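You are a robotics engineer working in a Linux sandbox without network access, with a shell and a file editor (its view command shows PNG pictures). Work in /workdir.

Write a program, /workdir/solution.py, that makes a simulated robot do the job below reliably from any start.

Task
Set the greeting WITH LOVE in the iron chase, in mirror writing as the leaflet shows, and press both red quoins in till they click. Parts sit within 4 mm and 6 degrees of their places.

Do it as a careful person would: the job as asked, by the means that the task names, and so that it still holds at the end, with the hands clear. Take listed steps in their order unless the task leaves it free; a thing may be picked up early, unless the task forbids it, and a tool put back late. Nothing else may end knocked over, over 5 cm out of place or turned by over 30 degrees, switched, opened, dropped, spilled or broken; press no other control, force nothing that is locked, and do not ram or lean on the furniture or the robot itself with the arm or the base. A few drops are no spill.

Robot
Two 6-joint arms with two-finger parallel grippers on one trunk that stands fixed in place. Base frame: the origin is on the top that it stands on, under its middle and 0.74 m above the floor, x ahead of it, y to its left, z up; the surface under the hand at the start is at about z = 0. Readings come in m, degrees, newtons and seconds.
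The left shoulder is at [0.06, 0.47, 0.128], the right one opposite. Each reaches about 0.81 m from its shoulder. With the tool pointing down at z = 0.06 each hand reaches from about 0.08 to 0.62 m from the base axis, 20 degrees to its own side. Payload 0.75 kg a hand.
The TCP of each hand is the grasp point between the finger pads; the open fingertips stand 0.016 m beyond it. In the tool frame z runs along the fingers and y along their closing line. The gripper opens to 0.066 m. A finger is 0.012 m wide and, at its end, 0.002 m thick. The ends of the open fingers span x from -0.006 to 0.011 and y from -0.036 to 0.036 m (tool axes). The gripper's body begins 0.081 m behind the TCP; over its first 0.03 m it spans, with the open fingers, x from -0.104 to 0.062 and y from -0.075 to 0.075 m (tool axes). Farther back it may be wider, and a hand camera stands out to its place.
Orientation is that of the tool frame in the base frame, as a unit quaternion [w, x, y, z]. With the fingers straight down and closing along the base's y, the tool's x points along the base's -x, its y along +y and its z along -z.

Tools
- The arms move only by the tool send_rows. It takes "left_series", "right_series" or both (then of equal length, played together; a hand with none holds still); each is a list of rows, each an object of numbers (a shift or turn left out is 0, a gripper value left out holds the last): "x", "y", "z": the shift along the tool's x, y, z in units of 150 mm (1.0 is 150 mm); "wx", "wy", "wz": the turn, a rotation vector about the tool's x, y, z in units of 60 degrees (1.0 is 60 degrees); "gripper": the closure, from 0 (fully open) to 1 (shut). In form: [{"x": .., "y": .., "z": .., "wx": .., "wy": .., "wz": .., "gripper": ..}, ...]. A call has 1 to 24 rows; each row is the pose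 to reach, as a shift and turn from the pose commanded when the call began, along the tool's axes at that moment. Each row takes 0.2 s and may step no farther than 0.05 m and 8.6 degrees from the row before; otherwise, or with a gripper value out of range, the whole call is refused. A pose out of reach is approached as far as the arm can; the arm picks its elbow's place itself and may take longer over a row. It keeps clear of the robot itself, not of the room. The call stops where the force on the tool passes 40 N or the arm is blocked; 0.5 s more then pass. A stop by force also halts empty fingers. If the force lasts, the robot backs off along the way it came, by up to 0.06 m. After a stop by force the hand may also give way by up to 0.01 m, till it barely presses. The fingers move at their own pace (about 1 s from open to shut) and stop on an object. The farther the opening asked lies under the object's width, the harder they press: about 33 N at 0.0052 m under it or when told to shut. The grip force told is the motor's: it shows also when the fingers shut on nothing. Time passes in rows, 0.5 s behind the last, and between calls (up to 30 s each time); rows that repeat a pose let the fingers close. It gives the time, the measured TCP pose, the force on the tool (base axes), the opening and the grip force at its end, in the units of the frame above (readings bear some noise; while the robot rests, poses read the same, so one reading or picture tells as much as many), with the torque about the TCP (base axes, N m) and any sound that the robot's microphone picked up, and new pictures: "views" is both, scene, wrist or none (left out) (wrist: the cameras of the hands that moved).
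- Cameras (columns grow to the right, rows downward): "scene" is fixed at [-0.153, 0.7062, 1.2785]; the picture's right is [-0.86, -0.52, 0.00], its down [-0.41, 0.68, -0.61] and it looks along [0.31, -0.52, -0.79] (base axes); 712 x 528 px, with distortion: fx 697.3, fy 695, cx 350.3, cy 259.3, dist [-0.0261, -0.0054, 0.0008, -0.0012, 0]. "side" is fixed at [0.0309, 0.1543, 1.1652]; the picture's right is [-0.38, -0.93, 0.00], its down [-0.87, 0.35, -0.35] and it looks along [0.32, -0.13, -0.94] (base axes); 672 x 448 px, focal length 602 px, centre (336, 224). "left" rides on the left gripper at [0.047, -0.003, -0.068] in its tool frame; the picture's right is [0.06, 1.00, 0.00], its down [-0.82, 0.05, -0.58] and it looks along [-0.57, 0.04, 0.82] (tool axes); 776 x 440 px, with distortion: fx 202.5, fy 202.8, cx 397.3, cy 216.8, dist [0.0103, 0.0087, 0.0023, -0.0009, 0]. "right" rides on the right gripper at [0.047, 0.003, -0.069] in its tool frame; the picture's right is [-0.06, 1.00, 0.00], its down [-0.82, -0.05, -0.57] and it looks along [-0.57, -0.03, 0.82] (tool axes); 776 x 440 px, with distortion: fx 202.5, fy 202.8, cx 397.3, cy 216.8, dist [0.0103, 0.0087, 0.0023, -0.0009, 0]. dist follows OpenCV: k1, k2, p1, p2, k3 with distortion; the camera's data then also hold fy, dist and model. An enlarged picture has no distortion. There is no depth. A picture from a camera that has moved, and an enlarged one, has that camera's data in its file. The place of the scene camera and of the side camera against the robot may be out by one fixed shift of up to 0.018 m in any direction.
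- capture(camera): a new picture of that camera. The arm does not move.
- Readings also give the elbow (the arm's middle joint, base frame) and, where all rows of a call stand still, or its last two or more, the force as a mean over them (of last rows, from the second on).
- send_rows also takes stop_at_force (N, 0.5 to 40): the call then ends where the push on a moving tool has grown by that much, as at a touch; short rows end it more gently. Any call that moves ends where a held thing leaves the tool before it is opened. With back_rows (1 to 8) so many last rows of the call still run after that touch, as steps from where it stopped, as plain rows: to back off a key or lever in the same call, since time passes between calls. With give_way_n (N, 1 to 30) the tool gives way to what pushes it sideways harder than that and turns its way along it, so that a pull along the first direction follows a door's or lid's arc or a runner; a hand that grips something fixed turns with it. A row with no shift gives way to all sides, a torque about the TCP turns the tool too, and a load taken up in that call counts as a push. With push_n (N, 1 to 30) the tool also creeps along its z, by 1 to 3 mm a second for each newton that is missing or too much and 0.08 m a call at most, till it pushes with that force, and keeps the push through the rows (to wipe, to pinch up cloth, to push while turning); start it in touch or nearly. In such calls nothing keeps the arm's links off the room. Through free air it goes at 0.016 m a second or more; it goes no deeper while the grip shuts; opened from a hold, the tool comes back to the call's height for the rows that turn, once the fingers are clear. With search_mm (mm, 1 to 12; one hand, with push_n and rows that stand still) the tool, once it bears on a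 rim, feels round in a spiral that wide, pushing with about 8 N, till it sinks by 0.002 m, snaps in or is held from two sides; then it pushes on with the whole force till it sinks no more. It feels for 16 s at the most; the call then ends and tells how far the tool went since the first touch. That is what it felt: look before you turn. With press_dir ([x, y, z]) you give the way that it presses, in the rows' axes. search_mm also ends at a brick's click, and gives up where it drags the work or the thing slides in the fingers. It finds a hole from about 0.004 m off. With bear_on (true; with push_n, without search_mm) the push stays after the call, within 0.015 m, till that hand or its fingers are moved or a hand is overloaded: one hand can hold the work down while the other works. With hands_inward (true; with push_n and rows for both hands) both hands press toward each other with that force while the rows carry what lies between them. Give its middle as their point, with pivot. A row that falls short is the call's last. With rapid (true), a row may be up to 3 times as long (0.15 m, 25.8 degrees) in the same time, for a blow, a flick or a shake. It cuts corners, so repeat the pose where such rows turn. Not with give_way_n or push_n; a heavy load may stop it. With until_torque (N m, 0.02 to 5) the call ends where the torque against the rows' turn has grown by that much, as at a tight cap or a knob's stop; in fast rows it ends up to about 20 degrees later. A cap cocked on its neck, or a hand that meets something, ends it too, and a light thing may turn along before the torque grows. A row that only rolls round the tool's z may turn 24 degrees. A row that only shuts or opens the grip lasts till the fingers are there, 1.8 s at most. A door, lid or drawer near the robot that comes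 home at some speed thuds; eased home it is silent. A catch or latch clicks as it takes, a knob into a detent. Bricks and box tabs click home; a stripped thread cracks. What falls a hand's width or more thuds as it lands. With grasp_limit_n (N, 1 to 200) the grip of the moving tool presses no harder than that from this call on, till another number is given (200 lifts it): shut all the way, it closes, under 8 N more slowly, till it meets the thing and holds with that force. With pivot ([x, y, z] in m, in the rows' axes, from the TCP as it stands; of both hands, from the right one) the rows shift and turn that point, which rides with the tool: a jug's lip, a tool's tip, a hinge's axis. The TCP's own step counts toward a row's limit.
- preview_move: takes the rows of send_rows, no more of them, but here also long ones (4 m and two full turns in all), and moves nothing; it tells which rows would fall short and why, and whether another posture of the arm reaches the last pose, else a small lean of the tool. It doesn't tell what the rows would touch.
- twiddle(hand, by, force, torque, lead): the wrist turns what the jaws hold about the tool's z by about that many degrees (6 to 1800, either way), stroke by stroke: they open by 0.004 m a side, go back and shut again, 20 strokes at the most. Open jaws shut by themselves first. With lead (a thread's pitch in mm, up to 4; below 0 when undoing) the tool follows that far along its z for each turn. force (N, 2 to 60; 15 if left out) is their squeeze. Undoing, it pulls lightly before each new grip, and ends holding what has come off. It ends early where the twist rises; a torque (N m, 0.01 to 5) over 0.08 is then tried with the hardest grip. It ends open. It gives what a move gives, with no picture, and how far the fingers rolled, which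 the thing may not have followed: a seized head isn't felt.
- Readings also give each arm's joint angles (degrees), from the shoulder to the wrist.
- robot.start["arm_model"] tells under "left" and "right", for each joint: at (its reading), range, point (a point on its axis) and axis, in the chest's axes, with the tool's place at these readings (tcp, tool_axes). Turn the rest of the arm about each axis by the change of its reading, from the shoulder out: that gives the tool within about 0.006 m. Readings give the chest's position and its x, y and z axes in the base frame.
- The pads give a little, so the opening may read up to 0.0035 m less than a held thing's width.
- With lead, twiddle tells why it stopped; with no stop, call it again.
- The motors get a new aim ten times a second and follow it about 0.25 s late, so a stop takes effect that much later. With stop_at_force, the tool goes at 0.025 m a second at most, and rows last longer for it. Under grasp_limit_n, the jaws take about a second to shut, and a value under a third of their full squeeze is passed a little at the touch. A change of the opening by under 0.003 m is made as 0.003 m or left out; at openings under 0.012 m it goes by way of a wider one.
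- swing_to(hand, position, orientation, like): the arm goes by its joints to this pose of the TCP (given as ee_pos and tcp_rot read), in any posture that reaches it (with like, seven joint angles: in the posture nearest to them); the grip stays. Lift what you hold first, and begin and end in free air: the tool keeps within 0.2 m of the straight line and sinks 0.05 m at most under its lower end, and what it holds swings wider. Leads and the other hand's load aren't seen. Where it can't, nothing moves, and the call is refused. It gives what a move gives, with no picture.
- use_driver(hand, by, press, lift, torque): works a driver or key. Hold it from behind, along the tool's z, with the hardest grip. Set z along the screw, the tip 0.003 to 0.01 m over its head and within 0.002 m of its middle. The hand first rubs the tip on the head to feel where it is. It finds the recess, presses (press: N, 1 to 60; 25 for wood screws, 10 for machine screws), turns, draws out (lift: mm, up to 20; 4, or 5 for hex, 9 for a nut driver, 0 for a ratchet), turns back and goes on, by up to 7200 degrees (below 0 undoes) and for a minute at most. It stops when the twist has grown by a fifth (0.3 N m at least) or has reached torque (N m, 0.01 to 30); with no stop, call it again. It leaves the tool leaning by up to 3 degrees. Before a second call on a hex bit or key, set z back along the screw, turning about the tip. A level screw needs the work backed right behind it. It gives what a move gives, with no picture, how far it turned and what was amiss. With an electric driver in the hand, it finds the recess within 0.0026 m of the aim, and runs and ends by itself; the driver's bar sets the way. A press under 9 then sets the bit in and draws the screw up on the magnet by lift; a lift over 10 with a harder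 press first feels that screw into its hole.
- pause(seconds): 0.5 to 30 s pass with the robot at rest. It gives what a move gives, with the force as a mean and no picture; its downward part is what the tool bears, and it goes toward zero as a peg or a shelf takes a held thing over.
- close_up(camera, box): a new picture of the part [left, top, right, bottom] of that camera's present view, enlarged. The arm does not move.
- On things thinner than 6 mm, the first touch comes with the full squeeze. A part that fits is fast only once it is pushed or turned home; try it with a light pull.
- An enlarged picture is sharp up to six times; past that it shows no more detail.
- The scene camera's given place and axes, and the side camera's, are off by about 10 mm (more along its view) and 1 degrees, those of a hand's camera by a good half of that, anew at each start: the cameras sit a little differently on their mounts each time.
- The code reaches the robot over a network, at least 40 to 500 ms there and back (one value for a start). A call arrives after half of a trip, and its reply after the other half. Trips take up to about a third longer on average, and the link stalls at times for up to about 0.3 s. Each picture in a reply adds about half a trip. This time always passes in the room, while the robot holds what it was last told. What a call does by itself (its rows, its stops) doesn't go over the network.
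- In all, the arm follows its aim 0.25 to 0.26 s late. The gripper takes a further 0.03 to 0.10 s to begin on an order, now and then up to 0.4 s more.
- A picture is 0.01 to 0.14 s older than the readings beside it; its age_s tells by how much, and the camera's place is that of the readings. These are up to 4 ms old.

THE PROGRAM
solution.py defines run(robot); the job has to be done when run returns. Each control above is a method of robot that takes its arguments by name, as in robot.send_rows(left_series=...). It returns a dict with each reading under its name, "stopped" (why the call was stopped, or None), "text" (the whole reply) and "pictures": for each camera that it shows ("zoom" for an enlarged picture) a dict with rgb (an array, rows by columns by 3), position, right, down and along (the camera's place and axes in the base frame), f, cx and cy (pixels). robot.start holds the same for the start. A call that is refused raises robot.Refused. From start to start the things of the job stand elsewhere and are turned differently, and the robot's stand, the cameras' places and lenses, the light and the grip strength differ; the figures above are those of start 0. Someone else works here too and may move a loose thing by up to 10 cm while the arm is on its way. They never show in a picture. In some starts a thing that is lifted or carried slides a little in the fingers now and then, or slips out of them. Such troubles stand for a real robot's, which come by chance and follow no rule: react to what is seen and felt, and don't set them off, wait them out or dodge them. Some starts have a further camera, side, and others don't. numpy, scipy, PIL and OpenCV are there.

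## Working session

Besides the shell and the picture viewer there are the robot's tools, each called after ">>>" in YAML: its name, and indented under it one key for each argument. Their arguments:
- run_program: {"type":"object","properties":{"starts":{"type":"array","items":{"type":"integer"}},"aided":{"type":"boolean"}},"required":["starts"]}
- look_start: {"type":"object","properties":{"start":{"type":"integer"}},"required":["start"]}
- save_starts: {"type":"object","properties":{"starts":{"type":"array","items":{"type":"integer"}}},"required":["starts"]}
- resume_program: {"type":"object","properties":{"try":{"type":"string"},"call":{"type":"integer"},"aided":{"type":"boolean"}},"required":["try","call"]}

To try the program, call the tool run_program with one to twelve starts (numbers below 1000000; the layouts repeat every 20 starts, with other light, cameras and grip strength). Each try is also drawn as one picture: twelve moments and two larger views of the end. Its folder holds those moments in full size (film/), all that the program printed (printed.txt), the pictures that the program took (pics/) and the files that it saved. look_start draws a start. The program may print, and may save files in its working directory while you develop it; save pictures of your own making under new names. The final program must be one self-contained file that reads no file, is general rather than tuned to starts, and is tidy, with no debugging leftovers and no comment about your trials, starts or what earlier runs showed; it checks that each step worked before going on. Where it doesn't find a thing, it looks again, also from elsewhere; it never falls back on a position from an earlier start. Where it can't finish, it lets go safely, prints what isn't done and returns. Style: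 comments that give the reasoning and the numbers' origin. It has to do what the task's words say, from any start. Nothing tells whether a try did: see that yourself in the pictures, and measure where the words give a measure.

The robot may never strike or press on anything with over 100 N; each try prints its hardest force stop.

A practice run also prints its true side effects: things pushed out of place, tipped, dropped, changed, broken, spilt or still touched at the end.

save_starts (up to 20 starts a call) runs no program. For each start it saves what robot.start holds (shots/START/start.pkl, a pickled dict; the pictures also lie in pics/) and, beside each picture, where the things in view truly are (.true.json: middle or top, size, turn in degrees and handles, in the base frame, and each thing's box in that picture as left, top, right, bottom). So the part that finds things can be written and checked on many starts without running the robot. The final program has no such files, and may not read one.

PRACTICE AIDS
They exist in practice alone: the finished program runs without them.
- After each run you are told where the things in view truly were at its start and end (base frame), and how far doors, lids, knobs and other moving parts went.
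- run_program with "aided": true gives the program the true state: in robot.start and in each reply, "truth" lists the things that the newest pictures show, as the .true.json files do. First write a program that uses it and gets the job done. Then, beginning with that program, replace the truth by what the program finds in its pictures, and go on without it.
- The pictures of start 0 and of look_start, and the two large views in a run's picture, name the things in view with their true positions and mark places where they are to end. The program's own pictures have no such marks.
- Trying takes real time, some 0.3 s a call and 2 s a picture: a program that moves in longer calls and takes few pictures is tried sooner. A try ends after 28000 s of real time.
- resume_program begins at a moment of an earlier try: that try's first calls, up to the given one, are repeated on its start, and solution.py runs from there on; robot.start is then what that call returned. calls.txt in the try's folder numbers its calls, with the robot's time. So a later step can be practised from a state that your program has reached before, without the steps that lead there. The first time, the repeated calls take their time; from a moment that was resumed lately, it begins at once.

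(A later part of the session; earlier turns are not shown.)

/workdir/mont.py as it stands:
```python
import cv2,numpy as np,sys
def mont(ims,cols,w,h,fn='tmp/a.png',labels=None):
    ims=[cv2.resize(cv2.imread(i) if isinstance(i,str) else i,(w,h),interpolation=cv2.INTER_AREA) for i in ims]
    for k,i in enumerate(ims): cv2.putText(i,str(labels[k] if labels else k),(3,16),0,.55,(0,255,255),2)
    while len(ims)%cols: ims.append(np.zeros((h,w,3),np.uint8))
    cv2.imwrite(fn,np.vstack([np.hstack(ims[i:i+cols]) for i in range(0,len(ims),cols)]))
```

```bash
cd /workdir && cat src/p6_table.py
```

```text
# ---------------------------------------------------------------- the table

def finger_skin():
    """Points on the +y finger when shut, dense near the tip where room is tight."""
    points = []
    for z in (16, 13, 10, 7, 4, 0, -5, -11, -20, -35, -52, -70):
        row = [np.interp(-z, -FINGER[:, 0], column) for column in FINGER.T]
        points += [(x, y, z) for y, *span in (row[1:4], row[4:]) for x in np.linspace(*span, 4)]
    return np.array(points)


FINGER_SKIN = finger_skin()
# Rail, camera, housing and wrist, in tool axes; the task gives their overall spans.
BODY_SKIN = np.concatenate([box_skin(low, high, 28) for low, high in (
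    ((-24, -75, -100), (24, 75, -72)), ((24, -24, -110), (64, 24, -66)),
    ((-116, -24, -140), (-24, 24, -90)), ((-42, -42, -230), (42, 42, -100)))])


def hand_skin(opening):
    finger = FINGER_SKIN + opening / 2 * Y
    return np.r_[finger, finger * (1, -1, 1), BODY_SKIN]


def room(points, boxes):
    """The least gap between the points and the boxes (frame, low, high); below 0 if inside."""
    least = np.inf
    for frame, low, high in boxes:
        local = (points - frame[:3, 3]) @ frame[:3, :3]
        least = min(least, np.maximum(low - local, local - high).max(1).min())
    return least


def outside(point, frame, low, high):
    """The same for one point, seen from above."""
    local = apply(inv(frame), point)
    return np.maximum(low - local, local - high)[:2].max()


def slab(height):
    return pose(), np.array([-900, -1200, -100]), np.array([1200, 900, height])


def marks_show(view, chase):
    """How red the picture is where the chase, in this pose, has its marks."""
    return np.nansum(redness(view.warmth_at(apply(chase, MARKS))))


def shows_mat(view, thing):
    """Whether the view has bare mat where most of the thing should be."""
    return (np.abs(view.warmth_at((thing.corners() + thing.middle()) / 2)) < MAT_WARMTH).mean() > 0.7


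def greenery(views):
    """Cells of 4 mm, and their places, that show the mat in any of the views."""
    green = False
    for view in views:
        logs, valid, places = overhead(view, MAT_TOP, 4, WORKSPACE)
        green = green | valid & (np.abs(view.warmth(logs)) < MAT_WARMTH)
    return np.uint8(green), places


class Thing:
    def __init__(self, shape, frame, score):
        self.shape, self.frame, self.score = shape, frame, score
        self.slot = None        # where it is set, once it is
        self.fresh = False      # whether the hand has just measured it from right above

    def corners(self):
        return apply(self.frame, self.shape.corners)

    def middle(self):
        return apply(self.frame, self.shape.middle)

    def overlaps(self, other):
        """Whether either one's middle lies in the other, give or take the error of a far view."""
        margin = 12 if self.shape is other.shape else 5
        return any(room(a.middle()[None], [(b.frame, b.shape.low, b.shape.high)]) < margin
                   for a, b in ((self, other), (other, self)))


# The part of the table that the right arm can reach, and (radius, bearing) from its
# shoulder of the spots from which the hand camera sees all of that.
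WORKSPACE = np.array([[20, -680], [660, 200]])
TILES = [(210, 35), (360, 60), (510, 55), (640, 52), (500, 8), (360, 12), (230, -10)]
# Distance, spin, lean and sideways lean of the views that tell the arm's errors apart.
TOUR = [(260, 0, 0, 0), (200, 50, 22, 0), (190, 100, 0, 24), (200, 150, -18, 0), (170, 90, 0, 0),
        (200, 20, 0, -24), (190, -40, -20, 10), (170, -90, 0, 0), (200, -100, 24, -14), (210, -150, 0, 18)]
CARRY = 58      # the height at which the lowest point of hand and load crosses the table


class Table:
    """What lies where, how the hand gets across without touching it, and the looking."""

    def __init__(self, arm):
        self.arm, self.signs = arm, SignFinder()
        self.things, self.chase, self.mat, self.ready = [], None, None, False
        self.green, self.last_seen = None, {}       # the map of bare mat; where lost parts were
        self.held = self.hold = None        # the thing in the fingers, and its pose in tool axes
        foot = arm.foot
        # The arm's eight-sided foot and its column, and the camera mast at the origin.
        self.fixtures = [(pose(foot, turn(k * 45 * DEG * Z)), np.array([-98, -41, 0]), np.array([98, 41, 20]))
                         for k in range(4)]
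        self.fixtures += [(pose(foot), np.array([-55, -55, 0]), np.array([55, 55, 175])),
                          (pose(), np.array([-55, -55, 0]), np.array([55, 55, 900])), slab(0)]

    def obstacles(self, but=None):
        boxes = self.fixtures + [(thing.frame, thing.shape.low, thing.shape.high)
                                 for thing in self.things if thing is not but and thing is not self.held]
        if self.chase is not None:
            boxes.append((self.chase, CHASE.low, CHASE.high * (1, 1, 0) + FLOOR * Z))
            for side in (-1, 1):
                for inner in ((END, -SIDE, 0), (-END, SIDE, 0)):
                    ends = np.array([inner, CHASE.high]) * (side, side, 1)
                    boxes.append((self.chase, ends.min(0), ends.max(0)))
        return boxes

    def covers(self, but=None):
        """What may hide edges of the chase."""
        if self.held:
            self.held.frame = self.arm.tool() @ self.hold
        return [thing.corners() for thing in self.things if thing is not but]

    # Getting about

    def travel(self, goal, opening=None):
        postures = self.way_to(goal)
        if postures is None:
            raise Trouble('no free way')
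        self.arm.drive(postures, opening=opening)

    def way_to(self, goal):
        """Postures along the first route to a pose in free air that keeps 15 mm off everything."""
        arm = self.arm
        skin = hand_skin(66)
        if self.held:
            skin = np.r_[skin, apply(self.hold, self.held.shape.corners)]
        # Things may have been moved unseen, so count the whole table as 40 mm high.
        boxes = self.obstacles() + [slab(40)]
        ends = [arm.tool(), goal]
        end_rooms = [room(apply(end, skin), boxes) for end in ends]

        def spare(q):
            tool = arm.tool(q)
            needed = [gap - 3 + 0.2 * norm((tool - end)[:3, 3]) for gap, end in zip(end_rooms, ends)]
            return room(apply(tool, skin), boxes) - min(15, *needed)

        best = (-12, None)
        for route in self.routes(*ends, skin):
            postures = [q for q in map(arm.solve, route) if q is not None] + [arm.posture(goal)]
            path = arm.path(postures)
            least = min(map(spare, path))
            if least > best[0] and arm.allows(path):
                best = least, postures
                if least >= 0:
                    break
        return best[1]

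    def routes(self, start, goal, skin):
        """Waypoints to try: none, over the top, and through the open middle of the table."""
        def raised(tool, height):
            return pose(max(0, height - apply(tool, skin)[:, 2].min()) * Z) @ tool

        yield []
        for height in (CARRY, 85, 140, 220):
            first, last = raised(start, height), raised(goal, height)
            yield [first, last]
            yield [first, self.inward(first), self.inward(last), last]
            yield [self.inward(first), self.inward(last)]
            # A leaning hand needs much room to roll, and has most out over the mat.
            hub = self.arm.foot + turn(35 * DEG * Z) @ (330, 0, max(first[2, 3], last[2, 3]))
            yield [first, pose(hub, first[:3, :3]), pose(hub, last[:3, :3]), last]

    def inward(self, tool):
        """The pose moved into the ring round the shoulder where the arm is least hampered."""
        out = (tool[:3, 3] - self.arm.foot) * (1, 1, 0)
        return pose(unit(out) * np.clip(norm(out), 270, 380) - out) @ tool

    def berth(self, points):
        """Roughly how far points stay outside the zone that the robot keeps clear round its foot."""
        return norm(points - self.arm.foot, axis=1).min() - 130     # from previews, good to 15 mm

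    def permits(self, *tools, spare=5):
        """Ask the robot whether it goes to these poses, with some room to spare towards its foot."""
        tools = [pose(spare * unit(self.arm.foot - tool[:3, 3])) @ tool for tool in tools]
        postures = list(map(self.arm.solve, tools))
        way = [q for q in map(self.arm.solve, map(self.inward, (self.arm.tool(), tools[0]))) if q is not None]
        return all(q is not None for q in postures) and self.arm.allows(self.arm.path(way + postures))

    def lifted(self, tool, height):
        """The pose raised by the height; near the ends of the reach, at a slant towards its middle."""
        easier = unit((self.inward(tool) - tool)[:3, 3])
        goals = [pose(height * (Z + slant * easier)) @ tool for slant in (0, 0.3, 0.6, 1)]
        goals = [goal for goal in goals + [tool @ pose(-height * Z)] if self.arm.solve(goal) is not None]
        return next(filter(self.permits, goals), goals[-1] if goals else tool)

    def look(self, point, distance, whole=None, turned=False, facing=Z):
        """A picture of the point, and of all of a whole round it; None if the hand has no room.

        If it can be, it is taken from the way the point is facing.
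        """
        arm, boxes, tools = self.arm, self.obstacles(), []
        spins = (0, 60, -60, 120, -120, 165)
        for way, lean, spin in itertools.product((facing, Z), (0, -20, 20), spins[::-1] if turned else spins):
            out, left, up = way @ turn(np.arctan2(*(point - arm.foot)[1::-1]) * Z)
            tool = viewpoint(arm, point, distance, spin * DEG, lean * DEG - np.arctan2(out, up), -np.arcsin(left))
            if tool is not None and room(apply(tool, hand_skin(66)), boxes) > 25:
                tools.append(tool)
        if whole is not None:
            # The picture's top edge is near, so a long thing has to lie across the view.
            tools.sort(key=lambda tool: in_picture(arm, tool, whole)[:, 1].min() < 3)
            whole = np.r_[whole, point + corners((-55, -55, 0), (55, 55, 0))]       # and its neighbours
        for tool in filter(self.permits, tools):
            self.travel(tool, 66)
            return photograph(arm, whole)
        return None

    def look_over(self, tiles):
        views = [self.look(self.arm.foot + turn(bearing * DEG * Z) @ (radius, 0, 25), 340) for radius, bearing in tiles]
        return [view for view in views if view]

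    def look_at_chase(self, turned=False, part=0 * X):
        """A picture of the chase, aimed at a part of it."""
        view = self.look(apply(self.chase, part + 20 * Z), 240, apply(self.chase, CHASE.corners), turned)
        if not view:
            raise Trouble('the chase is out of reach')
        return view

    # Finding things

    def explore(self):
        """The first survey, which also calibrates the arm against the chase."""
        arm = self.arm
        self.chase, arm.errors = None, np.zeros_like(arm.errors)
        views = self.look_over(TILES)
        tints = np.concatenate([np.log(view.rgb[::4, ::4] + 4.0).reshape(-1, 3) @ WARM for view in views])
        arm.mat_tint = np.median(tints[tints < -0.25])      # nothing else is this green
        self.find_mat(views)
        frame, view, information = self.find_chase(views)
        sightings = [(view.q, inv(view.camera()) @ frame, information)]
        self.chase, misfit = calibrate(arm, sightings, frame)
        for distance, *angles in TOUR:
            tool = viewpoint(arm, self.chase[:3, 3] + 10 * Z, distance, *np.array(angles) * DEG)
            if tool is None or room(apply(tool, hand_skin(66)), self.obstacles()) < 25 or not self.permits(tool):
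                continue
            self.travel(tool)
            view = photograph(arm, apply(self.chase, CHASE.corners), 16)
            # Until the wrist's errors are known, the chase may show 20 mm from where it is expected.
            fits = [fit(view, CHASE, self.chase @ pose(14 * shift), (15, 15, 10, 0.06, 0.06, 0.1),
                        (16, 10, 6, 3, 1.4, 0.8, 0.5)) for shift in (0 * X, X, -X, Y, -Y)]
            frame, share, information = max(fits, key=lambda entry: entry[1])
            if share > 0.55:
                sightings.append((view.q, inv(view.camera()) @ frame, information))
                self.chase, misfit = calibrate(arm, sightings, self.chase)
            LOG('tour', share, misfit)
        while misfit > 1.6 and len(sightings) > 7:      # leave out the view that agrees least
            sightings = min((sightings[:k] + sightings[k + 1:] for k in range(len(sightings))),
                            key=lambda rest: calibrate(arm, rest, self.chase)[1])
            self.chase, misfit = calibrate(arm, sightings, self.chase)
        if len(sightings) < 7 or misfit > 2.5:      # seven views give 42 figures for 24 unknowns
            raise Trouble('the views of the chase do not agree')
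        self.find_mat(views)
        self.take_stock(views)
        self.ready = True
        LOG('explored', [(t.shape.name, round(float(t.score), 2)) for t in self.things])

    def survey(self):
        """Look over everything anew, since things are not where they were thought to be."""
        views = self.look_over(TILES)
        self.things = [thing for thing in self.things if thing.slot]
        self.shift_chase(self.find_chase(views)[0])
        if not self.track_chase(self.look_at_chase()):
            raise Trouble('the chase is not found')
        return views

    def find_mat(self, views):
        """The mat's rectangle, and the leaflet that leans back from just beyond its far edge."""
        green, places = greenery(views)
        _, labels, stats, _ = cv2.connectedComponentsWithStats(cv2.morphologyEx(green, cv2.MORPH_OPEN, np.ones((3, 3))))
        cells = places[labels == 1 + stats[1:, cv2.CC_STAT_AREA].argmax()]
        yaw = ((cv2.minAreaRect(np.float32(cells[:, :2]))[2] + 45) % 90 - 45) * DEG
        frame = pose(rotation=turn(yaw * Z))
        low, high = np.percentile(apply(inv(frame), cells), (0.3, 99.7), axis=0)
        low[2] = 0
        leaflet = frame @ pose((high[0] + 8, (low[1] + high[1]) / 2, 0), turn(17 * DEG * Y))
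        self.mat = frame, low, high
        self.fixtures[7:] = [self.mat, (leaflet, np.array([0, -220, -20]), np.array([150, 220, 320]))]

    def off_mat(self, point):
        """How far a point lies beyond the mat's edge; below 0 on the mat."""
        return outside(point, *self.mat)

    def in_chase(self, point):
        return outside(point, self.chase, CHASE.low, CHASE.high) < 0

    def ground(self, spot):
        """The height of what a thing at this spot most likely rests on."""
        return MAT_TOP + FLOOR + 2 if self.in_chase(spot) else MAT_TOP if self.off_mat(spot) < 0 else 0

    def find_quoin(self, view, spot):
        return find_quoin(view, spot, self.ground(spot))

    def find_chase(self, views):
        """(pose, view, information) of the chase; its red marks tell which way round it lies."""
        guesses = [(score, guess, view) for view in views
                   for score, guess in slab_guesses(view, CHASE, IRON_WARMTH, 22, WORKSPACE)]
        # Once it holds much type, it is found more surely by that.
        inside = [thing for thing in self.things if thing.slot]
        places = {thing.shape: thing.slot.place for thing in inside if not thing.shape.symmetric}
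        guesses += [(score, frame @ inv(places[block]), view) for view in views if places
                    for score, frame, block in self.signs.find(view, WORKSPACE) if block in places]
        fits = []
        for _, guess, view in sorted(guesses, key=lambda entry: -entry[0])[:4]:
            for reaches in ((10, 6, 3), (3, 1.4, 0.8)):
                guess = max((guess, guess @ HALF_TURN), key=lambda frame: marks_show(view, frame))
                covers = [apply(guess @ thing.slot.place, thing.shape.corners) for thing in inside]
                guess, share, information = fit(view, CHASE, guess, (20, 20, 15, 0.08, 0.08, 0.15), reaches, covers)
            if marks_show(view, guess) > 0.5:
                fits.append((share, guess, view, information))
        share, *found = max(fits, key=lambda entry: entry[0], default=[0])
        if share < 0.3:
            raise Trouble('the chase is not found')
        return found

    def take_stock(self, views):
        """Note all that the views show, then search them harder for the blocks still missing."""
        self.green = greenery(views)
        for view in views:
            self.note(view, WORKSPACE)
        for view in views:
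            missing = [block for block in BLOCKS.values() if all(thing.shape is not block for thing in self.things)]
            self.enter_all(self.seek(view, WORKSPACE, missing), False)

    def seek(self, view, window, shapes):
        """The blocks among these shapes that the view shows, even if tilted or fallen over."""
        blocks = [shape for shape in shapes if isinstance(shape, Block)]
        spots = [spot for spot in ink_spots(view, window) if not self.foreign(spot)] if blocks else []
        fits = [(block, *self.signs.askew(view, spot, block)) for spot in spots for block in blocks]
        # So many attitudes are tried that chance likenesses score a little higher.
        return [Thing(block, frame, score) for block, score, frame in fits if score > FOUND + 0.05]

    def seek_bare(self, view, window, block):
        """The block by its body alone; that scores low, so that any sign seen there overrules it."""
        covers = [thing.corners() for thing in self.things if thing.shape is not block]
        fits = [find_bare(view, spot, block, self.ground(spot)) for spot in wood_spots(view, window, covers)
                if not self.foreign(spot) and norm(spot - view.camera()[:3, 3]) < 330]
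        return [Thing(block, frame, score / 2) for score, frame in fits if score > 0.85]

    def note(self, view, window, wanted=(), close=False):
        """Enter and return the things that a view shows. A close view overrules earlier ones."""
        seen = [Thing(block, frame, score) for score, frame, block in self.signs.find(view, window)
                if not self.foreign(frame[:3, 3] + 22 * Z)]
        seen += self.seek(view, window, wanted)
        for old in [thing for thing in seen + self.things if close and thing.shape in wanted]:
            if isinstance(old.shape, Block) and not old.slot:
                score, frame = settle(view, old.shape, old.frame, NEARLY_KNOWN)
                seen += [Thing(old.shape, frame, score)] * int(score > FOUND + 0.05)
        for score, guess in [] if close else self.bar_guesses(view, window)[:1]:
            if all(score > bar.score and not bar.slot for bar in self.things if bar.shape is BAR):
                seen.append(Thing(BAR, guess, score))
        found = self.enter_all(seen, close)
        fits = [self.find_quoin(view, spot) for spot in red_spots(view, window)
                if not self.foreign(spot) and not self.explains_red(spot, view)]
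        found += self.enter_all([Thing(QUOIN, frame, score) for score, frame in fits if score > QUOIN.least], close)
        for block in wanted:
            if isinstance(block, Block) and all(new.shape is not block for new in seen):
                found += self.enter_all(self.seek_bare(view, window, block), close)
        self.things = [thing for thing in self.things if thing in found or thing.slot or not shows_mat(view, thing)]
        return found

    def bar_guesses(self, view, window):
        return [(score, guess) for score, guess in slab_guesses(view, BAR, BAR_WARMTH, 26, window)
                if not self.foreign(apply(guess, BAR.size * Z))]

    def foreign(self, spot):
        """Whether a spot belongs to the leaflet, or to the other kit to the left of the mat."""
        frame, _, high = self.mat
        return room(spot[None], self.fixtures[-1:]) < 5 or apply(inv(frame), spot)[1] > high[1] + 45

    def explains_red(self, spot, view):
        """Whether a red patch is a sign, a mark or a set quoin."""
        eye = view.camera()[:3, 3]
        known = [thing.middle() + 8 * Z for thing in self.things
                 if thing.slot or thing.shape.name in ('heart', 'hexagon')]
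        quoins = [thing.middle() for thing in self.things if thing.shape is QUOIN]
        known += [mark for mark in apply(self.chase, MARKS)
                  if all(norm((mark - quoin)[:2]) > 15 for quoin in quoins)]
        beside = [norm(np.cross(point - eye, unit(spot - eye))) for point in known]
        return min(beside, default=np.inf) < 15

    def enter_all(self, seen, close):
        """Enter what one view shows; where its findings overlap, only the best of them."""
        best = [new for new in seen if not any(other.score > new.score and other.overlaps(new) for other in seen)]
        return [self.enter(new, close) for new in sorted(best, key=lambda new: new.score)]

    def enter(self, new, close):
        """Two things can't share a place: what is set stays, else the better seen one."""
        rivals = [old for old in self.things if old.overlaps(new)]
        if any(old.slot or old.shape is not new.shape and old.score > new.score for old in rivals):
            return None
        thing = next((old for old in rivals if old.shape is new.shape), new)
        if close or new.score > thing.score:
            thing.frame, thing.score = new.frame, new.score
        # There is just one bar, and one of each block.
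        sole = new.shape is BAR or close and new.score > SURE and new.shape is not QUOIN
        self.things = [old for old in self.things
                       if old not in rivals and (old.slot or not sole or old.shape is not new.shape)] + [thing]
        return thing

    def forget(self, thing):
        self.things = [other for other in self.things if other is not thing]

    def loose(self, shape):
        """The best seen thing of this shape that is not set yet, or None."""
        return max((thing for thing in self.things if thing.shape is shape and not thing.slot),
                   key=lambda thing: thing.score, default=None)

    def search_plan(self, last):
        """(spot, facing) to look at: from all sides where a part was last, then everywhere."""
        frame, low, high = self.mat
        spots = [apply(frame, (x, y, 25)) for x in np.linspace(low[0] - 50, high[0] - 20, 4)
                 for y in np.linspace(low[1] + 10, high[1], 5)]
        if last is None:
            return [(spot, Z) for spot in spots]
        last = last * (1, 1, 0) + 25 * Z
        sides = [turn(k * 90 * DEG * Z) @ unit(Z - X) for k in range(4)]
        return ([(last, facing) for facing in [Z] + sides]
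                + [(spot, Z) for spot in sorted(spots, key=lambda spot: norm(spot - last))])

    def locate(self, shape):
        """Find a loose part: where it was last seen, or else on a search that starts there."""
        plan, refuted = None, []
        while True:
            thing = self.loose(shape)
            if thing and thing.fresh:
                thing.fresh = False
                return thing
            if thing:
                place = thing.middle()
                if sum(norm(place - other) < 25 for other in refuted) < 3 and self.inspect(thing):
                    return thing
                self.forget(thing)
                refuted.append(place)
                self.last_seen[shape] = refuted[0]
                continue
            if plan is None:
                plan = self.search_plan(self.last_seen.get(shape))
            if not plan:
                raise Trouble('it is not found')
            spot, facing = plan.pop(0)
            view = self.look(spot, 260, facing=facing)
            if view:
                self.note(view, WORKSPACE, [shape])

    def inspect(self, thing):
        """Measure a thing and its neighbours from close by. False if it is not there."""
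        for turned in (False, True):
            point = thing.middle()
            steep = isinstance(thing.shape, Block) and tilt_of(thing.frame) > 30 * DEG
            view = self.look(point, 250 if thing.shape is BAR else 185, thing.corners(), turned,
                             unit(Z + steep * thing.frame[:3, 2] * (1, 1, 0)))
            if not view:
                return False
            found = self.note(view, around(point, 110), [thing.shape], close=True)
            LOG('inspect', thing.shape.name, point, thing in found, thing.score, round(tilt_of(thing.frame) / DEG))
            if thing not in self.things:
                return False
            if self.measure_bar(thing, view) if thing.shape is BAR else thing in found:
                return True
        return False

    def measure_bar(self, bar, view):
        """Needs both ends in view. A narrow bar's slope is hard to see, so it counts as level."""
        for score, guess in self.bar_guesses(view, around(bar.middle(), 150)):
            share, frame = refit(view, BAR, guess, (20, 8, 12, 0.003, 0.003, 0.1), wide=(10, 6))
            LOG('bar fit', score, share)
            # A shaded strip of the table may look like it, but not of its size at a likely height.
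            if score > 0.7 and share > BAR.least and -7 < frame[2, 3] - self.ground(frame[:3, 3]) < 25:
                bar.frame, bar.score = frame, score
                return True
        return False

    def track_chase(self, view):
        """Correct the chase's pose, and that of all that is set in it, from a close view."""
        # A wide search may catch a neighbouring edge, a narrow one may fall short.
        share, frame = best_of(fit(view, CHASE, self.chase, (4, 4, 3, 0.01, 0.01, 0.03), (*first, 1.4, 0.8, 0.5),
                                   self.covers())[1::-1] for first in ((6, 3), (2,)))
        # The long edges alone would also suit a chase that has slid along itself.
        rim = view.warmth_at(apply(frame, RIM_LINE))
        if share < 0.45 or (np.abs(rim) < MAT_WARMTH).sum() > 0.12 * np.isfinite(rim).sum():
            return False
        self.shift_chase(frame)
        return True

    def shift_chase(self, frame):
        for thing in self.things:
            if thing.slot:
                thing.frame = frame @ inv(self.chase) @ thing.frame
        self.chase = frame

    def free_spots(self, near):
        """Places within easy reach that showed 35 mm of bare mat all round, the nearest first."""
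        green, places = self.green
        green = cv2.medianBlur(green, 3)
        for corners_now in [thing.corners() for thing in self.things if thing is not self.held] \
                + [apply(self.chase, CHASE.corners)]:
            cv2.fillConvexPoly(green, cv2.convexHull(np.int32((corners_now[:, :2] - WORKSPACE[0]) / 4)), 0)
        radius = norm(places[..., :2] - self.arm.foot[:2], axis=2)
        bare = cv2.distanceTransform(green, cv2.DIST_L2, 5) * 4
        bare[(radius < 230) | (radius > 520)] = 0
        # A short carry counts as well as room: 10 mm of way are worth 1 mm of room, up to 50.
        way = norm(places - near, axis=2) + norm(places - self.chase[:3, 3], axis=2)
        merit = np.float32((bare > 34) * (np.minimum(bare, 50) + 200 - way / 10))
        return [places[cell] for cell in peaks(merit, 0, 10)[:4]]
```

```bash
cd /workdir && cat src/dev_log.py src/dev_a.py src/dev_c.py src/dev_r.py tr.sh sub.py; sed -n 1,171p src/p4_shapes.py
```

```text
import pickle, traceback, time
U6=np.r_[1,1,1,[DEG]*3]
import os
_F=open(os.environ.get('LOGF','log.txt'),'w')
np.set_printoptions(suppress=True,precision=2,linewidth=170)
_S={'robot':None,'n':0,'truth':None,'views':[],'rec':[]}
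def LOG(*a):
    a=[round(float(x),2) if isinstance(x,(float,np.floating)) else x for x in a]
    if a[0]=='TROUBLE': _S['tr']=_S.get('tr',0)+1
    print('[%d]'%_S['n'],*a,file=_F); _F.flush()
def _name(shape): return {'bar':'wooden spacing bar','quoin':'red spring quoin','heart':'heart block','hexagon':'hexagon block'}.get(shape.name,'letter %s block'%shape.name.lower())
def TRUTH(job,thing):
    T=_S['truth']
    if not T: return
    ch=[t for t in T if t['name']=='iron chase']; c=[t for t in T if t['name']==_name(thing.shape)]
    if not ch or not c: return
    C=pose(np.array(ch[0]['centre'])*1000-8*Z,turn(ch[0]['yaw']*DEG*Z)); mine=apply(inv(job.table.chase),thing.middle())
    t=min(c,key=lambda t:norm(apply(inv(C),np.array(t['centre'])*1000)-mine))
    LOG('   truth in chase',apply(inv(C),np.array(t['centre'])*1000),'yaw',t['yaw']-ch[0]['yaw'],'tilt',t['tilt'],'mine',mine,round((yaw_of(thing.frame)-yaw_of(job.table.chase))/DEG),round(tilt_of(thing.frame)/DEG),'chase',ch[0]['centre'],ch[0]['yaw'])
class Spy:
    def __init__(s,r): s._r=r; s.start=r.start; s.Refused=r.Refused
    def __getattr__(s,k):
        f=getattr(s._r,k)
        def g(**kw):
            try: r=f(**kw)
            except s.Refused as e:
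                _S['rec'].append((k,str(e))); LOG('   REFUSED',k,str(e)[:200]); raise
            _S['n']+=1
            _S['rec'].append((k,{a:({c:{p:q for p,q in pic.items() if p!='rgb'} for c,pic in b.items()} if a=='pictures' else b) for a,b in r.items()}))
            if r.get('truth'): _S['truth']=r['truth']
            t=r.get('text','')
            if k=='preview_move':
                if 'short' in t: LOG('   preview',t[t.find('('):][:90])
            elif r.get('stopped') or any(w in t.lower() for w in ('heard','short','reach')):
                LOG('   TEXT',k,(r.get('stopped') or '')[:70],r.get('right_ee_pos'),r.get('right_force'),r.get('right_gripper_width'),[l[:200] for l in t.split('\n') if not l.startswith(('left_','right_','chest','time_s','right joints'))])
            return r
        return g
_photo=photograph
def photograph(arm,points=None,margin=8):
    v=_photo(arm,points,margin); _S['views'].append((_S['n'],v.q,v.opening,v.f,v.centre)); return v
def DUMP(job):
    st={k:v for k,v in job.robot.start.items()}
    pickle.dump(dict(rec=_S['rec'],views=_S['views'],errors=job.arm.errors,tint=job.arm.mat_tint,start=st,chase=job.table.chase,mat=job.table.mat),open('data.pkl','wb'))
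def run(robot):
    job=Job(Spy(robot))
    try:
        job.work(); print('DONE', _S['n'], 'troubles', _S.get('tr',0), [s.shape.name for s in job.amiss])
    except Exception: LOG(traceback.format_exc()); print(traceback.format_exc()[-300:])
    DUMP(job)
def topple(job,thing,axis,quarters):
    """make the job believe it lies turned, so that righting it turns it over"""
    slot=next(s for s in job.slots if s.shape is thing.shape)
    job.table.inspect(thing)
    m=pose(thing.shape.middle); thing.frame=thing.frame@m@pose(rotation=turn(axis*np.pi))@inv(m)
    def aim(thing,grip,opening):
        job.table.travel(thing.frame@grip.tool@pose(-BACK*Z),opening); return thing.frame@grip.tool
    job.aim=aim
    goal=2-quarters
    for k in range(4):
        if face_down(thing.frame)<=goal: break
        job.stage(thing,slot); LOG('toppled',thing.shape.name,face_down(thing.frame)); TRUTH(job,thing)
    photograph(job.arm,thing.corners(),14); LOG('photo')
    del job.aim
def run(robot):
    robot=Spy(robot); job=Job(robot); job.park_left(); job.arm.keep_in_step(); job.table.explore()
    T=job.table
    for thing,axis,q in ((T.loose(QUOIN),Y,2),(T.loose(BLOCKS['T']),Y,2),(T.loose(BLOCKS['V']),Y,1)):
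        try: topple(job,thing,axis,q)
        except Exception: LOG('TOPPLE FAILED',traceback.format_exc()); job.free_hand()
    LOG('=========== fresh job')
    arm=job.arm; job=Job(robot); job.arm.take(arm.reply); job.arm.command=arm.command; job.park_left=lambda:0
    try:
        job.work(); print('DONE', _S['n'], 'troubles', _S.get('tr',0), [s.shape.name for s in job.amiss])
    except Exception: LOG(traceback.format_exc()); print(traceback.format_exc()[-300:])
    DUMP(job)
def run(robot):
    st=robot.start
    if 'right' not in st.get('pictures',{}):
        r=robot.capture(camera='right'); p=r['pictures']['right']; w,x,y,z=st['right_tcp_rot']; m=st['arm_model']['right']
        now=pose(np.array(st['right_ee_pos'])*1000,Rotation.from_quat([x,y,z,w]).as_matrix())
        c=pose(np.array(m['tcp'])*1000+np.array(st['chest position'])*1000,squared_up(m['tool_axes']))@inv(now)@camera_pose(p)
        st['pictures']={'right':dict(p,position=c[:3,3]/1000,right=c[:3,0],down=c[:3,1],along=c[:3,2])}
    job=Job(Spy(robot)); job.park_left=lambda:0
    try:
        job.work(); print('DONE', _S['n'], 'troubles', _S.get('tr',0), [s.shape.name for s in job.amiss])
    except Exception: LOG(traceback.format_exc()); print(traceback.format_exc()[-100:])
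    DUMP(job)
#!/bin/bash
# troubles with context
for d in runs/$1_*; do echo "== $d" $(grep -o "heard: [a-z, ]*" $d/log.txt | cut -c8- | tr '\n' '|'); grep -v -E "preview|tour|press |truth|\[\{|\] \[\]|TEXT" $d/log.txt | grep -B${2:-1} -E "TROUBLE|Traceback" | grep -v "^--" | cut -c1-150; done
def sub(fn,a,b,cnt=1):
    fn=fn if '/' in fn else 'src/'+fn
    s=open(fn).read(); assert s.count(a)>=1,(fn,a); assert cnt!=1 or s.count(a)==1,(fn,a,s.count(a)); open(fn,'w').write(s.replace(a,b))
def between(fn,a,b,new):
    fn='src/'+fn; s=open(fn).read(); i=s.index(a); j=s.index(b,i+1); open(fn,'w').write(s[:i]+new+s[j:])
# ---------------------------------------------------------------- the things

# Sizes are measured from enlarged pictures. A thing's origin is the middle of its underside;
# its x runs along the rows of type, its y towards the top of the letters.
# A cue weighs log red, green and blue so that it falls when an edge is crossed outwards.
DARK, WARM, ORANGE, YELLOW, NO_CUE = np.array([[-1, 0, 0], [1, -1, 0], [1, 0, -1], [0.5, 0.5, -1], [0, 0, 0]])
# Warmth is log red over green, counted from the mat's. Shadow and colour cast barely change it.
IRON_WARMTH, BAR_WARMTH, WOOD_WARMTH = (0.33, 0.6), (0.58, 1.05), 0.66
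MAT_WARMTH = 0.17       # within this of zero is mat: half the way to the coldest iron


def rectangle(x0, y0, x1, y1):
    return [(x0, y0), (x1, y0), (x1, y1), (x0, y1)]


def mirrored(right_half):
    return right_half + [(-x, y) for x, y in right_half[::-1] if x]


class Shape:
    """A thing's box and sample points on the edges that a camera can see of it."""

    def __init__(self, name, size, symmetric=False, least=0.72):
        self.name, self.size, self.symmetric = name, np.array(size, float), symmetric
        self.least = least      # the score from which it counts as seen where it is expected
        self.low, self.high = self.size * (-0.5, -0.5, 0), self.size * (0.5, 0.5, 1)
        self.corners = corners(self.low, self.high)
        self.outline = rectangle(*self.low[:2], *self.high[:2])
        self.middle = self.size * (0, 0, 0.5)
        # One row a sample: point, tangent, outward normal, cue, and the least and most
        # cosine between that normal and the line of sight at which the edge shows.
        self.edges = np.zeros((0, 14))

    def edges_from(self, eye):
        return self.edges

    def add_edge(self, a, b, z, cue, spacing, least=-1, most=1):
        """A level edge from a to b, with the thing on its left."""
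        a, b = np.array([a, b], float)
        along = np.r_[unit(b - a), 0]
        count = max(1, round(norm(b - a) / spacing))
        self.edges = np.r_[self.edges, [np.r_[a + (b - a) * (i + 0.5) / count, z, along, np.cross(along, Z),
                                              cue, least, most] for i in range(count)]]

    def add_side(self, a, b, foot, top, cue, spacing, crease=True):
        """An upright side is bounded by its top seen from behind, by its foot from in front."""
        self.add_edge(a, b, top, cue, spacing, most=0)
        self.add_edge(a, b, foot, cue, spacing, least=0)
        if crease:
            self.add_edge(a, b, top, NO_CUE, spacing, least=0.12)

    def add_wall(self, outline, foot, top, cue, spacing, hole=False, crease=True):
        outline = np.array(outline, np.float32)
        if (cv2.contourArea(outline, True) < 0) != hole:
            outline = outline[::-1]
        for a, b in zip(outline, np.roll(outline, -1, 0)):
            self.add_side(a, b, foot, top, cue, spacing, crease)


class Block(Shape):
    """A block of type: a wooden body 21 mm high with its sign 2 mm proud."""

    def __init__(self, name, width, sign, hole=None, cue=DARK, warmth=0.53, symmetric=False):
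        super().__init__(name, (width, 34, 23), symmetric)
        self.cue, self.warmth = cue, warmth
        ink = np.zeros((240, 240), np.float32)      # the sign, at 4 pixels a millimetre
        for outline, inked in ((sign, 1), (hole, 0)):
            if outline is not None:
                self.add_wall(outline, 21, 23, cue, 1.8, hole=not inked, crease=False)
                cv2.fillPoly(ink, [np.round((np.array(outline) + 30) * 4).astype(np.int32)], inked)
        self.ink = cv2.GaussianBlur(ink, (0, 0), 3)

    def ink_at(self, points):
        return cv2.remap(self.ink, ((points[..., :2] + 30) * 4).astype(np.float32), None, cv2.INTER_LINEAR)

    def readable(self, eye):
        return unit(eye - 22 * Z)[2] > 0.25

    def edges_from(self, eye):
        """A block may lie any way up, so its body's outline and creases depend on the eye."""
        size, edges = self.size - 2 * Z, [self.edges] * int(self.readable(eye))
        for (along, first, second), a, b in itertools.product(((X, Y, Z), (Y, Z, X), (Z, X, Y)), (-1, 1), (-1, 1)):
            centre = (a * first + b * second + Z) * size / 2
            hidden = [normal for normal in (a * first, b * second) if unit(eye - centre) @ normal < 0.03]
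            if len(hidden) < 2:
                outward, cue = (hidden[0], ORANGE) if hidden else (first, NO_CUE)
                end = size @ along / 2 - 1.5
                edges.append(np.r_[centre, along, outward, cue, -1, 1]
                             + np.linspace(-end, end, int(end))[:, None] * np.pad(along, (0, 11)))
        return np.concatenate(edges)


def make_blocks():
    """The type as seen from above, so in mirror writing: signs are 30 high, strokes 5.7 wide."""
    t = np.linspace(0, 2 * np.pi, 40, endpoint=False)
    circle, six = np.c_[np.cos(t), np.sin(t)], np.arange(6) * 60 * DEG
    hexagon = np.c_[np.cos(six), np.sin(six)]
    heart = 0.8125 * np.c_[16 * np.sin(t) ** 3,
                           13 * np.cos(t) - 5 * np.cos(2 * t) - 2 * np.cos(3 * t) - np.cos(4 * t)]
    half_n = [(13.5, 15), (7.8, 15), (-7.8, -6), (-7.8, 15), (-13.5, 15)]
    blocks = [
        Block('W', 40, mirrored([(3.1, 15), (7.8, -2.3), (11.7, 15), (18, 15), (11.2, -15),
                                 (4.9, -15), (0, 3.1)])),
        Block('I', 16, mirrored([(6, 15), (6, 9.3), (2.85, 9.3), (2.85, -9.3), (6, -9.3), (6, -15)]),
              symmetric=True),
        Block('T', 29, mirrored([(12.5, 15), (12.5, 9.3), (2.85, 9.3), (2.85, -15)])),
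        Block('H', 31, mirrored([(7.8, 2.85), (7.8, 15), (13.5, 15), (13.5, -15), (7.8, -15),
                                 (7.8, -2.85)]), symmetric=True),
        Block('hexagon', 34, 15 * hexagon, 10.7 * hexagon, ORANGE, 0.97, symmetric=True),
        Block('heart', 30, heart + (0, 2.1), cue=WARM, warmth=1.3),
        Block('L', 24, [(4.3, 15), (10, 15), (10, -15), (-10, -15), (-10, -9.3), (4.3, -9.3)]),
        Block('O', 36, circle * (16, 15), circle * (10.3, 9.3), symmetric=True),
        Block('V', 33, mirrored([(0, -6.7), (8.2, 15), (14.5, 15), (3.15, -15)])),
        Block('E', 27, [(-11.5, 15), (11.5, 15), (11.5, -15), (-11.5, -15), (-11.5, -9.3), (5.8, -9.3),
                        (5.8, -2.85), (-7.9, -2.85), (-7.9, 2.85), (5.8, 2.85), (5.8, 9.3), (-11.5, 9.3)]),
        # Spare type, known so that it is told apart and left alone.
        Block('F', 26, [(-11, 15), (11, 15), (11, -15), (5.3, -15), (5.3, -2.85), (-7.5, -2.85),
                        (-7.5, 2.85), (5.3, 2.85), (5.3, 9.3), (-11, 9.3)]),
        Block('K', 28, [(12, 15), (12, -15), (6.3, -15), (6.3, -3.3), (-5.8, -15), (-12, -15), (3.3, 0),
                        (-12, 15), (-5.8, 15), (6.3, 3.3), (6.3, 15)]),
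        Block('N', 31, half_n + [(-x, -y) for x, y in half_n], symmetric=True)]
    return {block.name: block for block in blocks}


def make_chase():
    chase = Shape('chase', (202, 120.8, 16))
    chase.add_wall(chase.outline, 0, RIM, WARM, 5)
    chase.add_wall(mirrored([(END, SIDE), (END, NOTCH), (95.6, NOTCH), (95.6, -NOTCH), (END, -NOTCH),
                             (END, -SIDE)]), FLOOR, RIM, NO_CUE, 4, hole=True)
    for side in (-1, 1):
        chase.add_wall(rectangle(-84.5, side * 16.3, -68.3, side * 42.7), FLOOR, FLOOR, WARM, 2.5, crease=False)
    return chase


def make_bar():
    bar = Shape('bar', (189, 24, 11), symmetric=True, least=0.4)
    bar.add_wall(bar.outline, 0, 11, YELLOW, 2.5)      # iron and mat are equally little yellow
    return bar


def make_quoin():
    """A red body 18 mm wide between two mirror-bright plates that end 1 mm below its top."""
    quoin = Shape('quoin', (22, 33, 19), symmetric=True, least=0.45)
    for s in (-1, 1):
        quoin.add_side((8 * s, 16.5 * s), (-8 * s, 16.5 * s), 0, 19, WARM, 1)
        quoin.add_edge((9 * s, -15 * s), (9 * s, 15 * s), 19, WARM, 1.5, most=0)
        quoin.add_edge((9 * s, -15 * s), (9 * s, 15 * s), 18, WARM, 1.5, least=0)
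        quoin.add_edge((11 * s, -14 * s), (11 * s, 14 * s), 18, NO_CUE, 1.5)
    return quoin


# In the chase: height of floor and rim, half the room inside, half the notches' width.
FLOOR, RIM, END, SIDE, NOTCH = 7.0, 16.0, 87.5, 47.14, 12.55
ROW = (12 + SIDE) / 2       # y of a row's middle
MARKS = [(-76.4, side * ROW, FLOOR) for side in (-1, 1)]     # the red patches for the quoins
# Points along the rim's top, 3 mm in from its outer edge.
RIM_LINE = np.array([point for point in box_skin((-98, -57, RIM), (98, 57, RIM + 1), 5)
                     if point[2] == RIM and (abs(point[0]) == 98 or abs(point[1]) == 57)])
HALF_TURN = pose(rotation=turn(np.pi * Z))
BLOCKS, CHASE, BAR, QUOIN = make_blocks(), make_chase(), make_bar(), make_quoin()
ROLL_OVER = pose(QUOIN.size * Z, turn(np.pi * X))      # a quoin's pose on its head in the same place
MAT_TOP = 9.0       # the thickness of the green board that the kit lies on, here called the mat


def resting(shape, spot, axes, ground=MAT_TOP):
    """The pose of a thing with these axes that rests on the ground at the spot."""
    low = ((shape.corners - shape.middle) @ axes.T)[:, 2].min()
    return pose((*spot[:2], ground - low), axes) @ pose(-shape.middle)
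```

```bash
cd /workdir && ls runs/033_start67 | head; cat runs/033_start67/printed.txt | head -50; ls runs/033_start67/pics | awk -F_ '$1>780' | tr '\n' ' '; cat off.py | head -60; cat t35.py
```

```text
calls.txt
film
film.png
pics
printed.txt
solution.py
Trying again: it is no longer as it was seen
Trying again: it lies the other way up
Trying again: it is no longer as it was seen
Trying again: it lies the other way up
Trying again: it is no longer as it was seen
Trying again: it lies the other way up
Trying again: it is no longer as it was seen
Trying again: it lies the other way up
Trying again: it is no longer as it was seen
Trying again: it is no longer as it was seen
Trying again: it lies the other way up
Trying again: it is no longer as it was seen
Trying again: it lies the other way up
Trying again: it is no longer as it was seen
Trying again: it lies the other way up
Trying again: it is no longer as it was seen
Trying again: it is no longer as it was seen
Trying again: it is no longer as it was seen
Trying again: it is no longer as it was seen
Trying again: it lies the other way up
Giving up: no headway
Not done: the quoin of LOVE is not set
1001_zoom.json 1001_zoom.png 1005_zoom.json 1005_zoom.png 1010_zoom.json 1010_zoom.png 1014_zoom.json 1014_zoom.png 1039_zoom.json 1039_zoom.png 1045_zoom.json 1045_zoom.png 1049_zoom.json 1049_zoom.png 1053_zoom.json 1053_zoom.png 1057_zoom.json 1057_zoom.png 1061_zoom.json 1061_zoom.png 1065_zoom.json 1065_zoom.png 1069_zoom.json 1069_zoom.png 1073_zoom.json 1073_zoom.png 1077_zoom.json 1077_zoom.png 1081_zoom.json 1081_zoom.png 1085_zoom.json 1085_zoom.png 1090_zoom.json 1090_zoom.png 1095_zoom.json 1095_zoom.png 1119_zoom.json 1119_zoom.png 1123_zoom.json 1123_zoom.png 1127_zoom.json 1127_zoom.png 1131_zoom.json 1131_zoom.png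 1136_zoom.json 1136_zoom.png 1140_zoom.json 1140_zoom.png 1165_zoom.json 1165_zoom.png 1170_zoom.json 1170_zoom.png 1175_zoom.json 1175_zoom.png 1179_zoom.json 1179_zoom.png 1204_zoom.json 1204_zoom.png 1209_zoom.json 1209_zoom.png 1213_zoom.json 1213_zoom.png 1217_zoom.json 1217_zoom.png 1221_zoom.json 1221_zoom.png 1225_zoom.json 1225_zoom.png 1229_zoom.json 1229_zoom.png 1233_zoom.json 1233_zoom.png 1237_zoom.json 1237_zoom.png 1241_zoom.json 1241_zoom.png 1245_zoom.json 1245_zoom.png 1250_zoom.json 1250_zoom.png 1255_zoom.json 1255_zoom.png 1259_zoom.json 1259_zoom.png 1283_zoom.json 1283_zoom.png 1287_zoom.json 1287_zoom.png 1291_zoom.json 1291_zoom.png 1295_zoom.json 1295_zoom.png 1300_zoom.json 1300_zoom.png 1304_zoom.json 1304_zoom.png 1329_zoom.json 1329_zoom.png 1334_zoom.json 1334_zoom.png 1339_zoom.json 1339_zoom.png 1343_zoom.json 1343_zoom.png 1368_zoom.json 1368_zoom.png 1373_zoom.json 1373_zoom.png 1377_zoom.json 1377_zoom.png 1381_zoom.json 1381_zoom.png 1385_zoom.json 1385_zoom.png 1389_zoom.json 1389_zoom.png 1393_zoom.json 1393_zoom.png 1397_zoom.json 1397_zoom.png 1401_zoom.json 1401_zoom.png 1405_zoom.json 1405_zoom.png 1409_zoom.json 1409_zoom.png 1413_zoom.json 1413_zoom.png 1419_zoom.json 1419_zoom.png 1424_zoom.json 1424_zoom.png 1428_zoom.json 1428_zoom.png 1432_zoom.json 1432_zoom.png 1437_zoom.json 1437_zoom.png 1441_zoom.json 1441_zoom.png 1466_zoom.json 1466_zoom.png 1471_zoom.json 1471_zoom.png 1476_zoom.json 1476_zoom.png 1480_zoom.json 1480_zoom.png 1504_zoom.json 1504_zoom.png 1510_zoom.json 1510_zoom.png 1514_zoom.json 1514_zoom.png 1519_zoom.json 1519_zoom.png 1523_zoom.json 1523_zoom.png 1548_zoom.json 1548_zoom.png 1553_zoom.json 1553_zoom.png 1557_zoom.json 1557_zoom.png 1561_zoom.json 1561_zoom.png 1565_zoom.json 1565_zoom.png 1569_zoom.json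 1569_zoom.png 1573_zoom.json 1573_zoom.png 1577_zoom.json 1577_zoom.png 1581_zoom.json 1581_zoom.png 1585_zoom.json 1585_zoom.png 1589_zoom.json 1589_zoom.png 1594_zoom.json 1594_zoom.png 1599_zoom.json 1599_zoom.png 1603_zoom.json 1603_zoom.png 1649_zoom.json 1649_zoom.png 1654_zoom.json 1654_zoom.png 1658_zoom.json 1658_zoom.png 1663_zoom.json 1663_zoom.png 1667_zoom.json 1667_zoom.png 1702_zoom.json 1702_zoom.png 1706_zoom.json 1706_zoom.png 1710_zoom.json 1710_zoom.png 1715_zoom.json 1715_zoom.png 1719_zoom.json 1719_zoom.png 1755_zoom.json 1755_zoom.png 1760_zoom.json 1760_zoom.png 1764_zoom.json 1764_zoom.png 1768_zoom.json 1768_zoom.png 1772_zoom.json 1772_zoom.png 1776_zoom.json 1776_zoom.png 1780_zoom.json 1780_zoom.png 1784_zoom.json 1784_zoom.png 1788_zoom.json 1788_zoom.png 1792_zoom.json 1792_zoom.png 1796_zoom.json 1796_zoom.png 1800_zoom.json 1800_zoom.png 1805_zoom.json 1805_zoom.png 1810_zoom.json 1810_zoom.png 1814_zoom.json 1814_zoom.png 1818_zoom.json 1818_zoom.png 1824_zoom.json 1824_zoom.png 1828_zoom.json 1828_zoom.png 1864_zoom.json 1864_zoom.png 1868_zoom.json 1868_zoom.png 1872_zoom.json 1872_zoom.png 1877_zoom.json 1877_zoom.png 1881_zoom.json 1881_zoom.png 1906_zoom.json 1906_zoom.png 786_zoom.json 786_zoom.png 809_zoom.json 809_zoom.png 813_zoom.json 813_zoom.png 838_zoom.json 838_zoom.png 843_zoom.json 843_zoom.png 849_zoom.json 849_zoom.png 853_zoom.json 853_zoom.png 877_zoom.json 877_zoom.png 882_zoom.json 882_zoom.png 886_zoom.json 886_zoom.png 890_zoom.json 890_zoom.png 894_zoom.json 894_zoom.png 898_zoom.json 898_zoom.png 902_zoom.json 902_zoom.png 906_zoom.json 906_zoom.png 911_zoom.json 911_zoom.png 915_zoom.json 915_zoom.png 919_zoom.json 919_zoom.png 923_zoom.json 923_zoom.png 928_zoom.json 928_zoom.png 932_zoom.json 932_zoom.png 957_zoom.json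 957_zoom.png 963_zoom.json 963_zoom.png 968_zoom.json 968_zoom.png 972_zoom.json 972_zoom.png 996_zoom.json 996_zoom.png import pickle,glob,json,sys,time
from core import *
from mont import mont
np.set_printoptions(suppress=True,precision=2,linewidth=170)
U=np.r_[1,1,1,[DEG]*3]
class R: pass
def truth(s):
    T={}
    for f in glob.glob(f'shots/{s%20}/pics/*.true.json'):
        for th in json.load(open(f))['things']: T[(th['name'],tuple(th['centre']))]=th
    return list(T.values())
def loadrun(d):
    s=int(d.split('start')[-1]); D=pickle.load(open(d+'/data.pkl','rb')); r=R(); r.start=D.get('start') or pickle.load(open(f'shots/{s}/start.pkl','rb')); arm=Arm(r)
    fs=sorted(glob.glob(d+'/pics/*zoom.png')); V=[]
    for (tag,q,o,f,c),fn in zip(D['views'],fs):
        arm.q,arm.opening=q,o; v=View(arm,dict(rgb=cv2.imread(fn)[:,:,::-1].copy(),f=f,cx=c[0],cy=c[1])); v.tag=tag; v.fn=fn; V.append(v)
    return arm,V,D,truth(s)
def draw(v,shape,frame,im=None,col=(0,255,255)):
    im=v.rgb[:,:,::-1].copy() if im is None else im
    M=inv(v.camera())@frame; e=shape.edges; fc=(unit(inv(M)[:3,3]-e[:,:3])*e[:,6:9]).sum(1); e=e[(fc>e[:,12])&(fc<=e[:,13])]
    for p in v.pixels(apply(M,e[:,:3])):
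        if np.abs(p).max()<3000: cv2.circle(im,tuple((p*16).astype(int)),14,col,-1,cv2.LINE_AA,4)
    return im
WIN=(np.array([20,-680]),np.array([660,200]))
def matlevel(V):
    o=np.concatenate([(np.log(v.rgb[::4,::4]+4.)@WARM).ravel() for v in V]); return np.median(o[o<-.25])
def calib(arm,V,verbose=True):
    S=[v for v in V if v.tag=='survey']; m=arm.mat_tint=matlevel(S); G=[]
    for v in S:
        for sc,g in slab_guesses(v,CHASE,IRON_WARMTH,22,WIN): G.append((sc,v,g))
    G.sort(key=lambda e:-e[0]); res=[]
    for sc,v,g in G[:3]:
        for fl in (0,np.pi):
            f,sh,H=fit([v],CHASE,g@pose(rotation=turn(fl*Z)),(20,20,15,.08,.08,.15),(10,6,3,1.4,.8)); res.append((sh,sc,v,f,H))
    if verbose: print('mat',m,[(round(r[0],2),round(r[1],2)) for r in res])
    sh,sc,v,C,H=max(res,key=lambda r:r[0]); si=[(v.q,inv(v.camera())@C,H)]; ims=[]
    C=calibrate(arm,si,C)
    for v in V:
        if v.tag!='cal': continue
        f,sh,H=fit([v],CHASE,C,(15,15,10,.06,.06,.1),(16,10,6,3,1.4,.8,.5)); ims.append(draw(v,CHASE,f))
        if verbose: print(round(sh,2),twist_of(inv(C)@f)/U)
        if sh>.4: si.append((v.q,inv(v.camera())@f,H)); C=calibrate(arm,si,C)
    return C,m,si,ims

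import core
def load(n):
    d=glob.glob(f'runs/{int(n):03d}_*')[0] if str(n).isdigit() else n
    D=pickle.load(open(d+'/data.pkl','rb')); r=R(); r.start=D['start']; arm=Arm(r); arm.errors=D['errors']; arm.mat_tint=D['tint']
    fs=sorted(glob.glob(d+'/pics/*zoom.png'),key=lambda f:int(f.split('/')[-1].split('_')[0])); V={}
    for (n,q,o,f,c),fn in zip(D['views'],fs[-len(D['views']):]):
        arm.q,arm.opening=q,o; v=View(arm,dict(rgb=cv2.imread(fn)[:,:,::-1].copy(),f=f,cx=c[0],cy=c[1])); v.fn=fn; V[n]=v
    return arm,V,D
from off import *
import core_old as O,re
num=lambda s:np.array([float(x) for x in re.findall(r'-?\d+\.?\d*',s)])
for d in sys.argv[1:]:
    arm,V,D=load(d); L=open(d+'/log.txt').read().split('\n'); T=Table(arm); T.chase=D['chase']; T.mat=D['mat']; spot=None
    for i,l in enumerate(L):
        if 'inspect quoin' in l: spot=num(re.findall(r'\[([^\]]*)\]',l)[1]); kind='insp'
        elif 'take quoin' in l:
            kind='take'
            if 'mine' in L[i+1]: spot=apply(T.chase,num(re.findall(r'\[([^\]]*)\]',L[i+1])[2]))
            else: continue
        else: continue
        n=int(l[1:l.index(']')]); v=V[n]; g=T.ground(spot)
        a,b=O.find_quoin(v,spot,g),find_quoin(v,spot,g)
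        if a[1] is None: print(n,"none",b[0]); continue
        m=[apply(x[1],QUOIN.middle) for x in (a,b)]
        rel=inv(a[1])@b[1]
        if rel[0,0]<0 and rel[2,2]>0: rel=rel@HALF_TURN
        print(d[5:],n,kind,'el %.2f'%unit(v.camera()[:3,3]-spot)[2],'old %.2f %d new %.2f %d'%(a[0],tilt_of(a[1])/DEG,b[0],tilt_of(b[1])/DEG),m[1]-m[0],round(norm(turn_of(rel[:3,:3]))/DEG))
```

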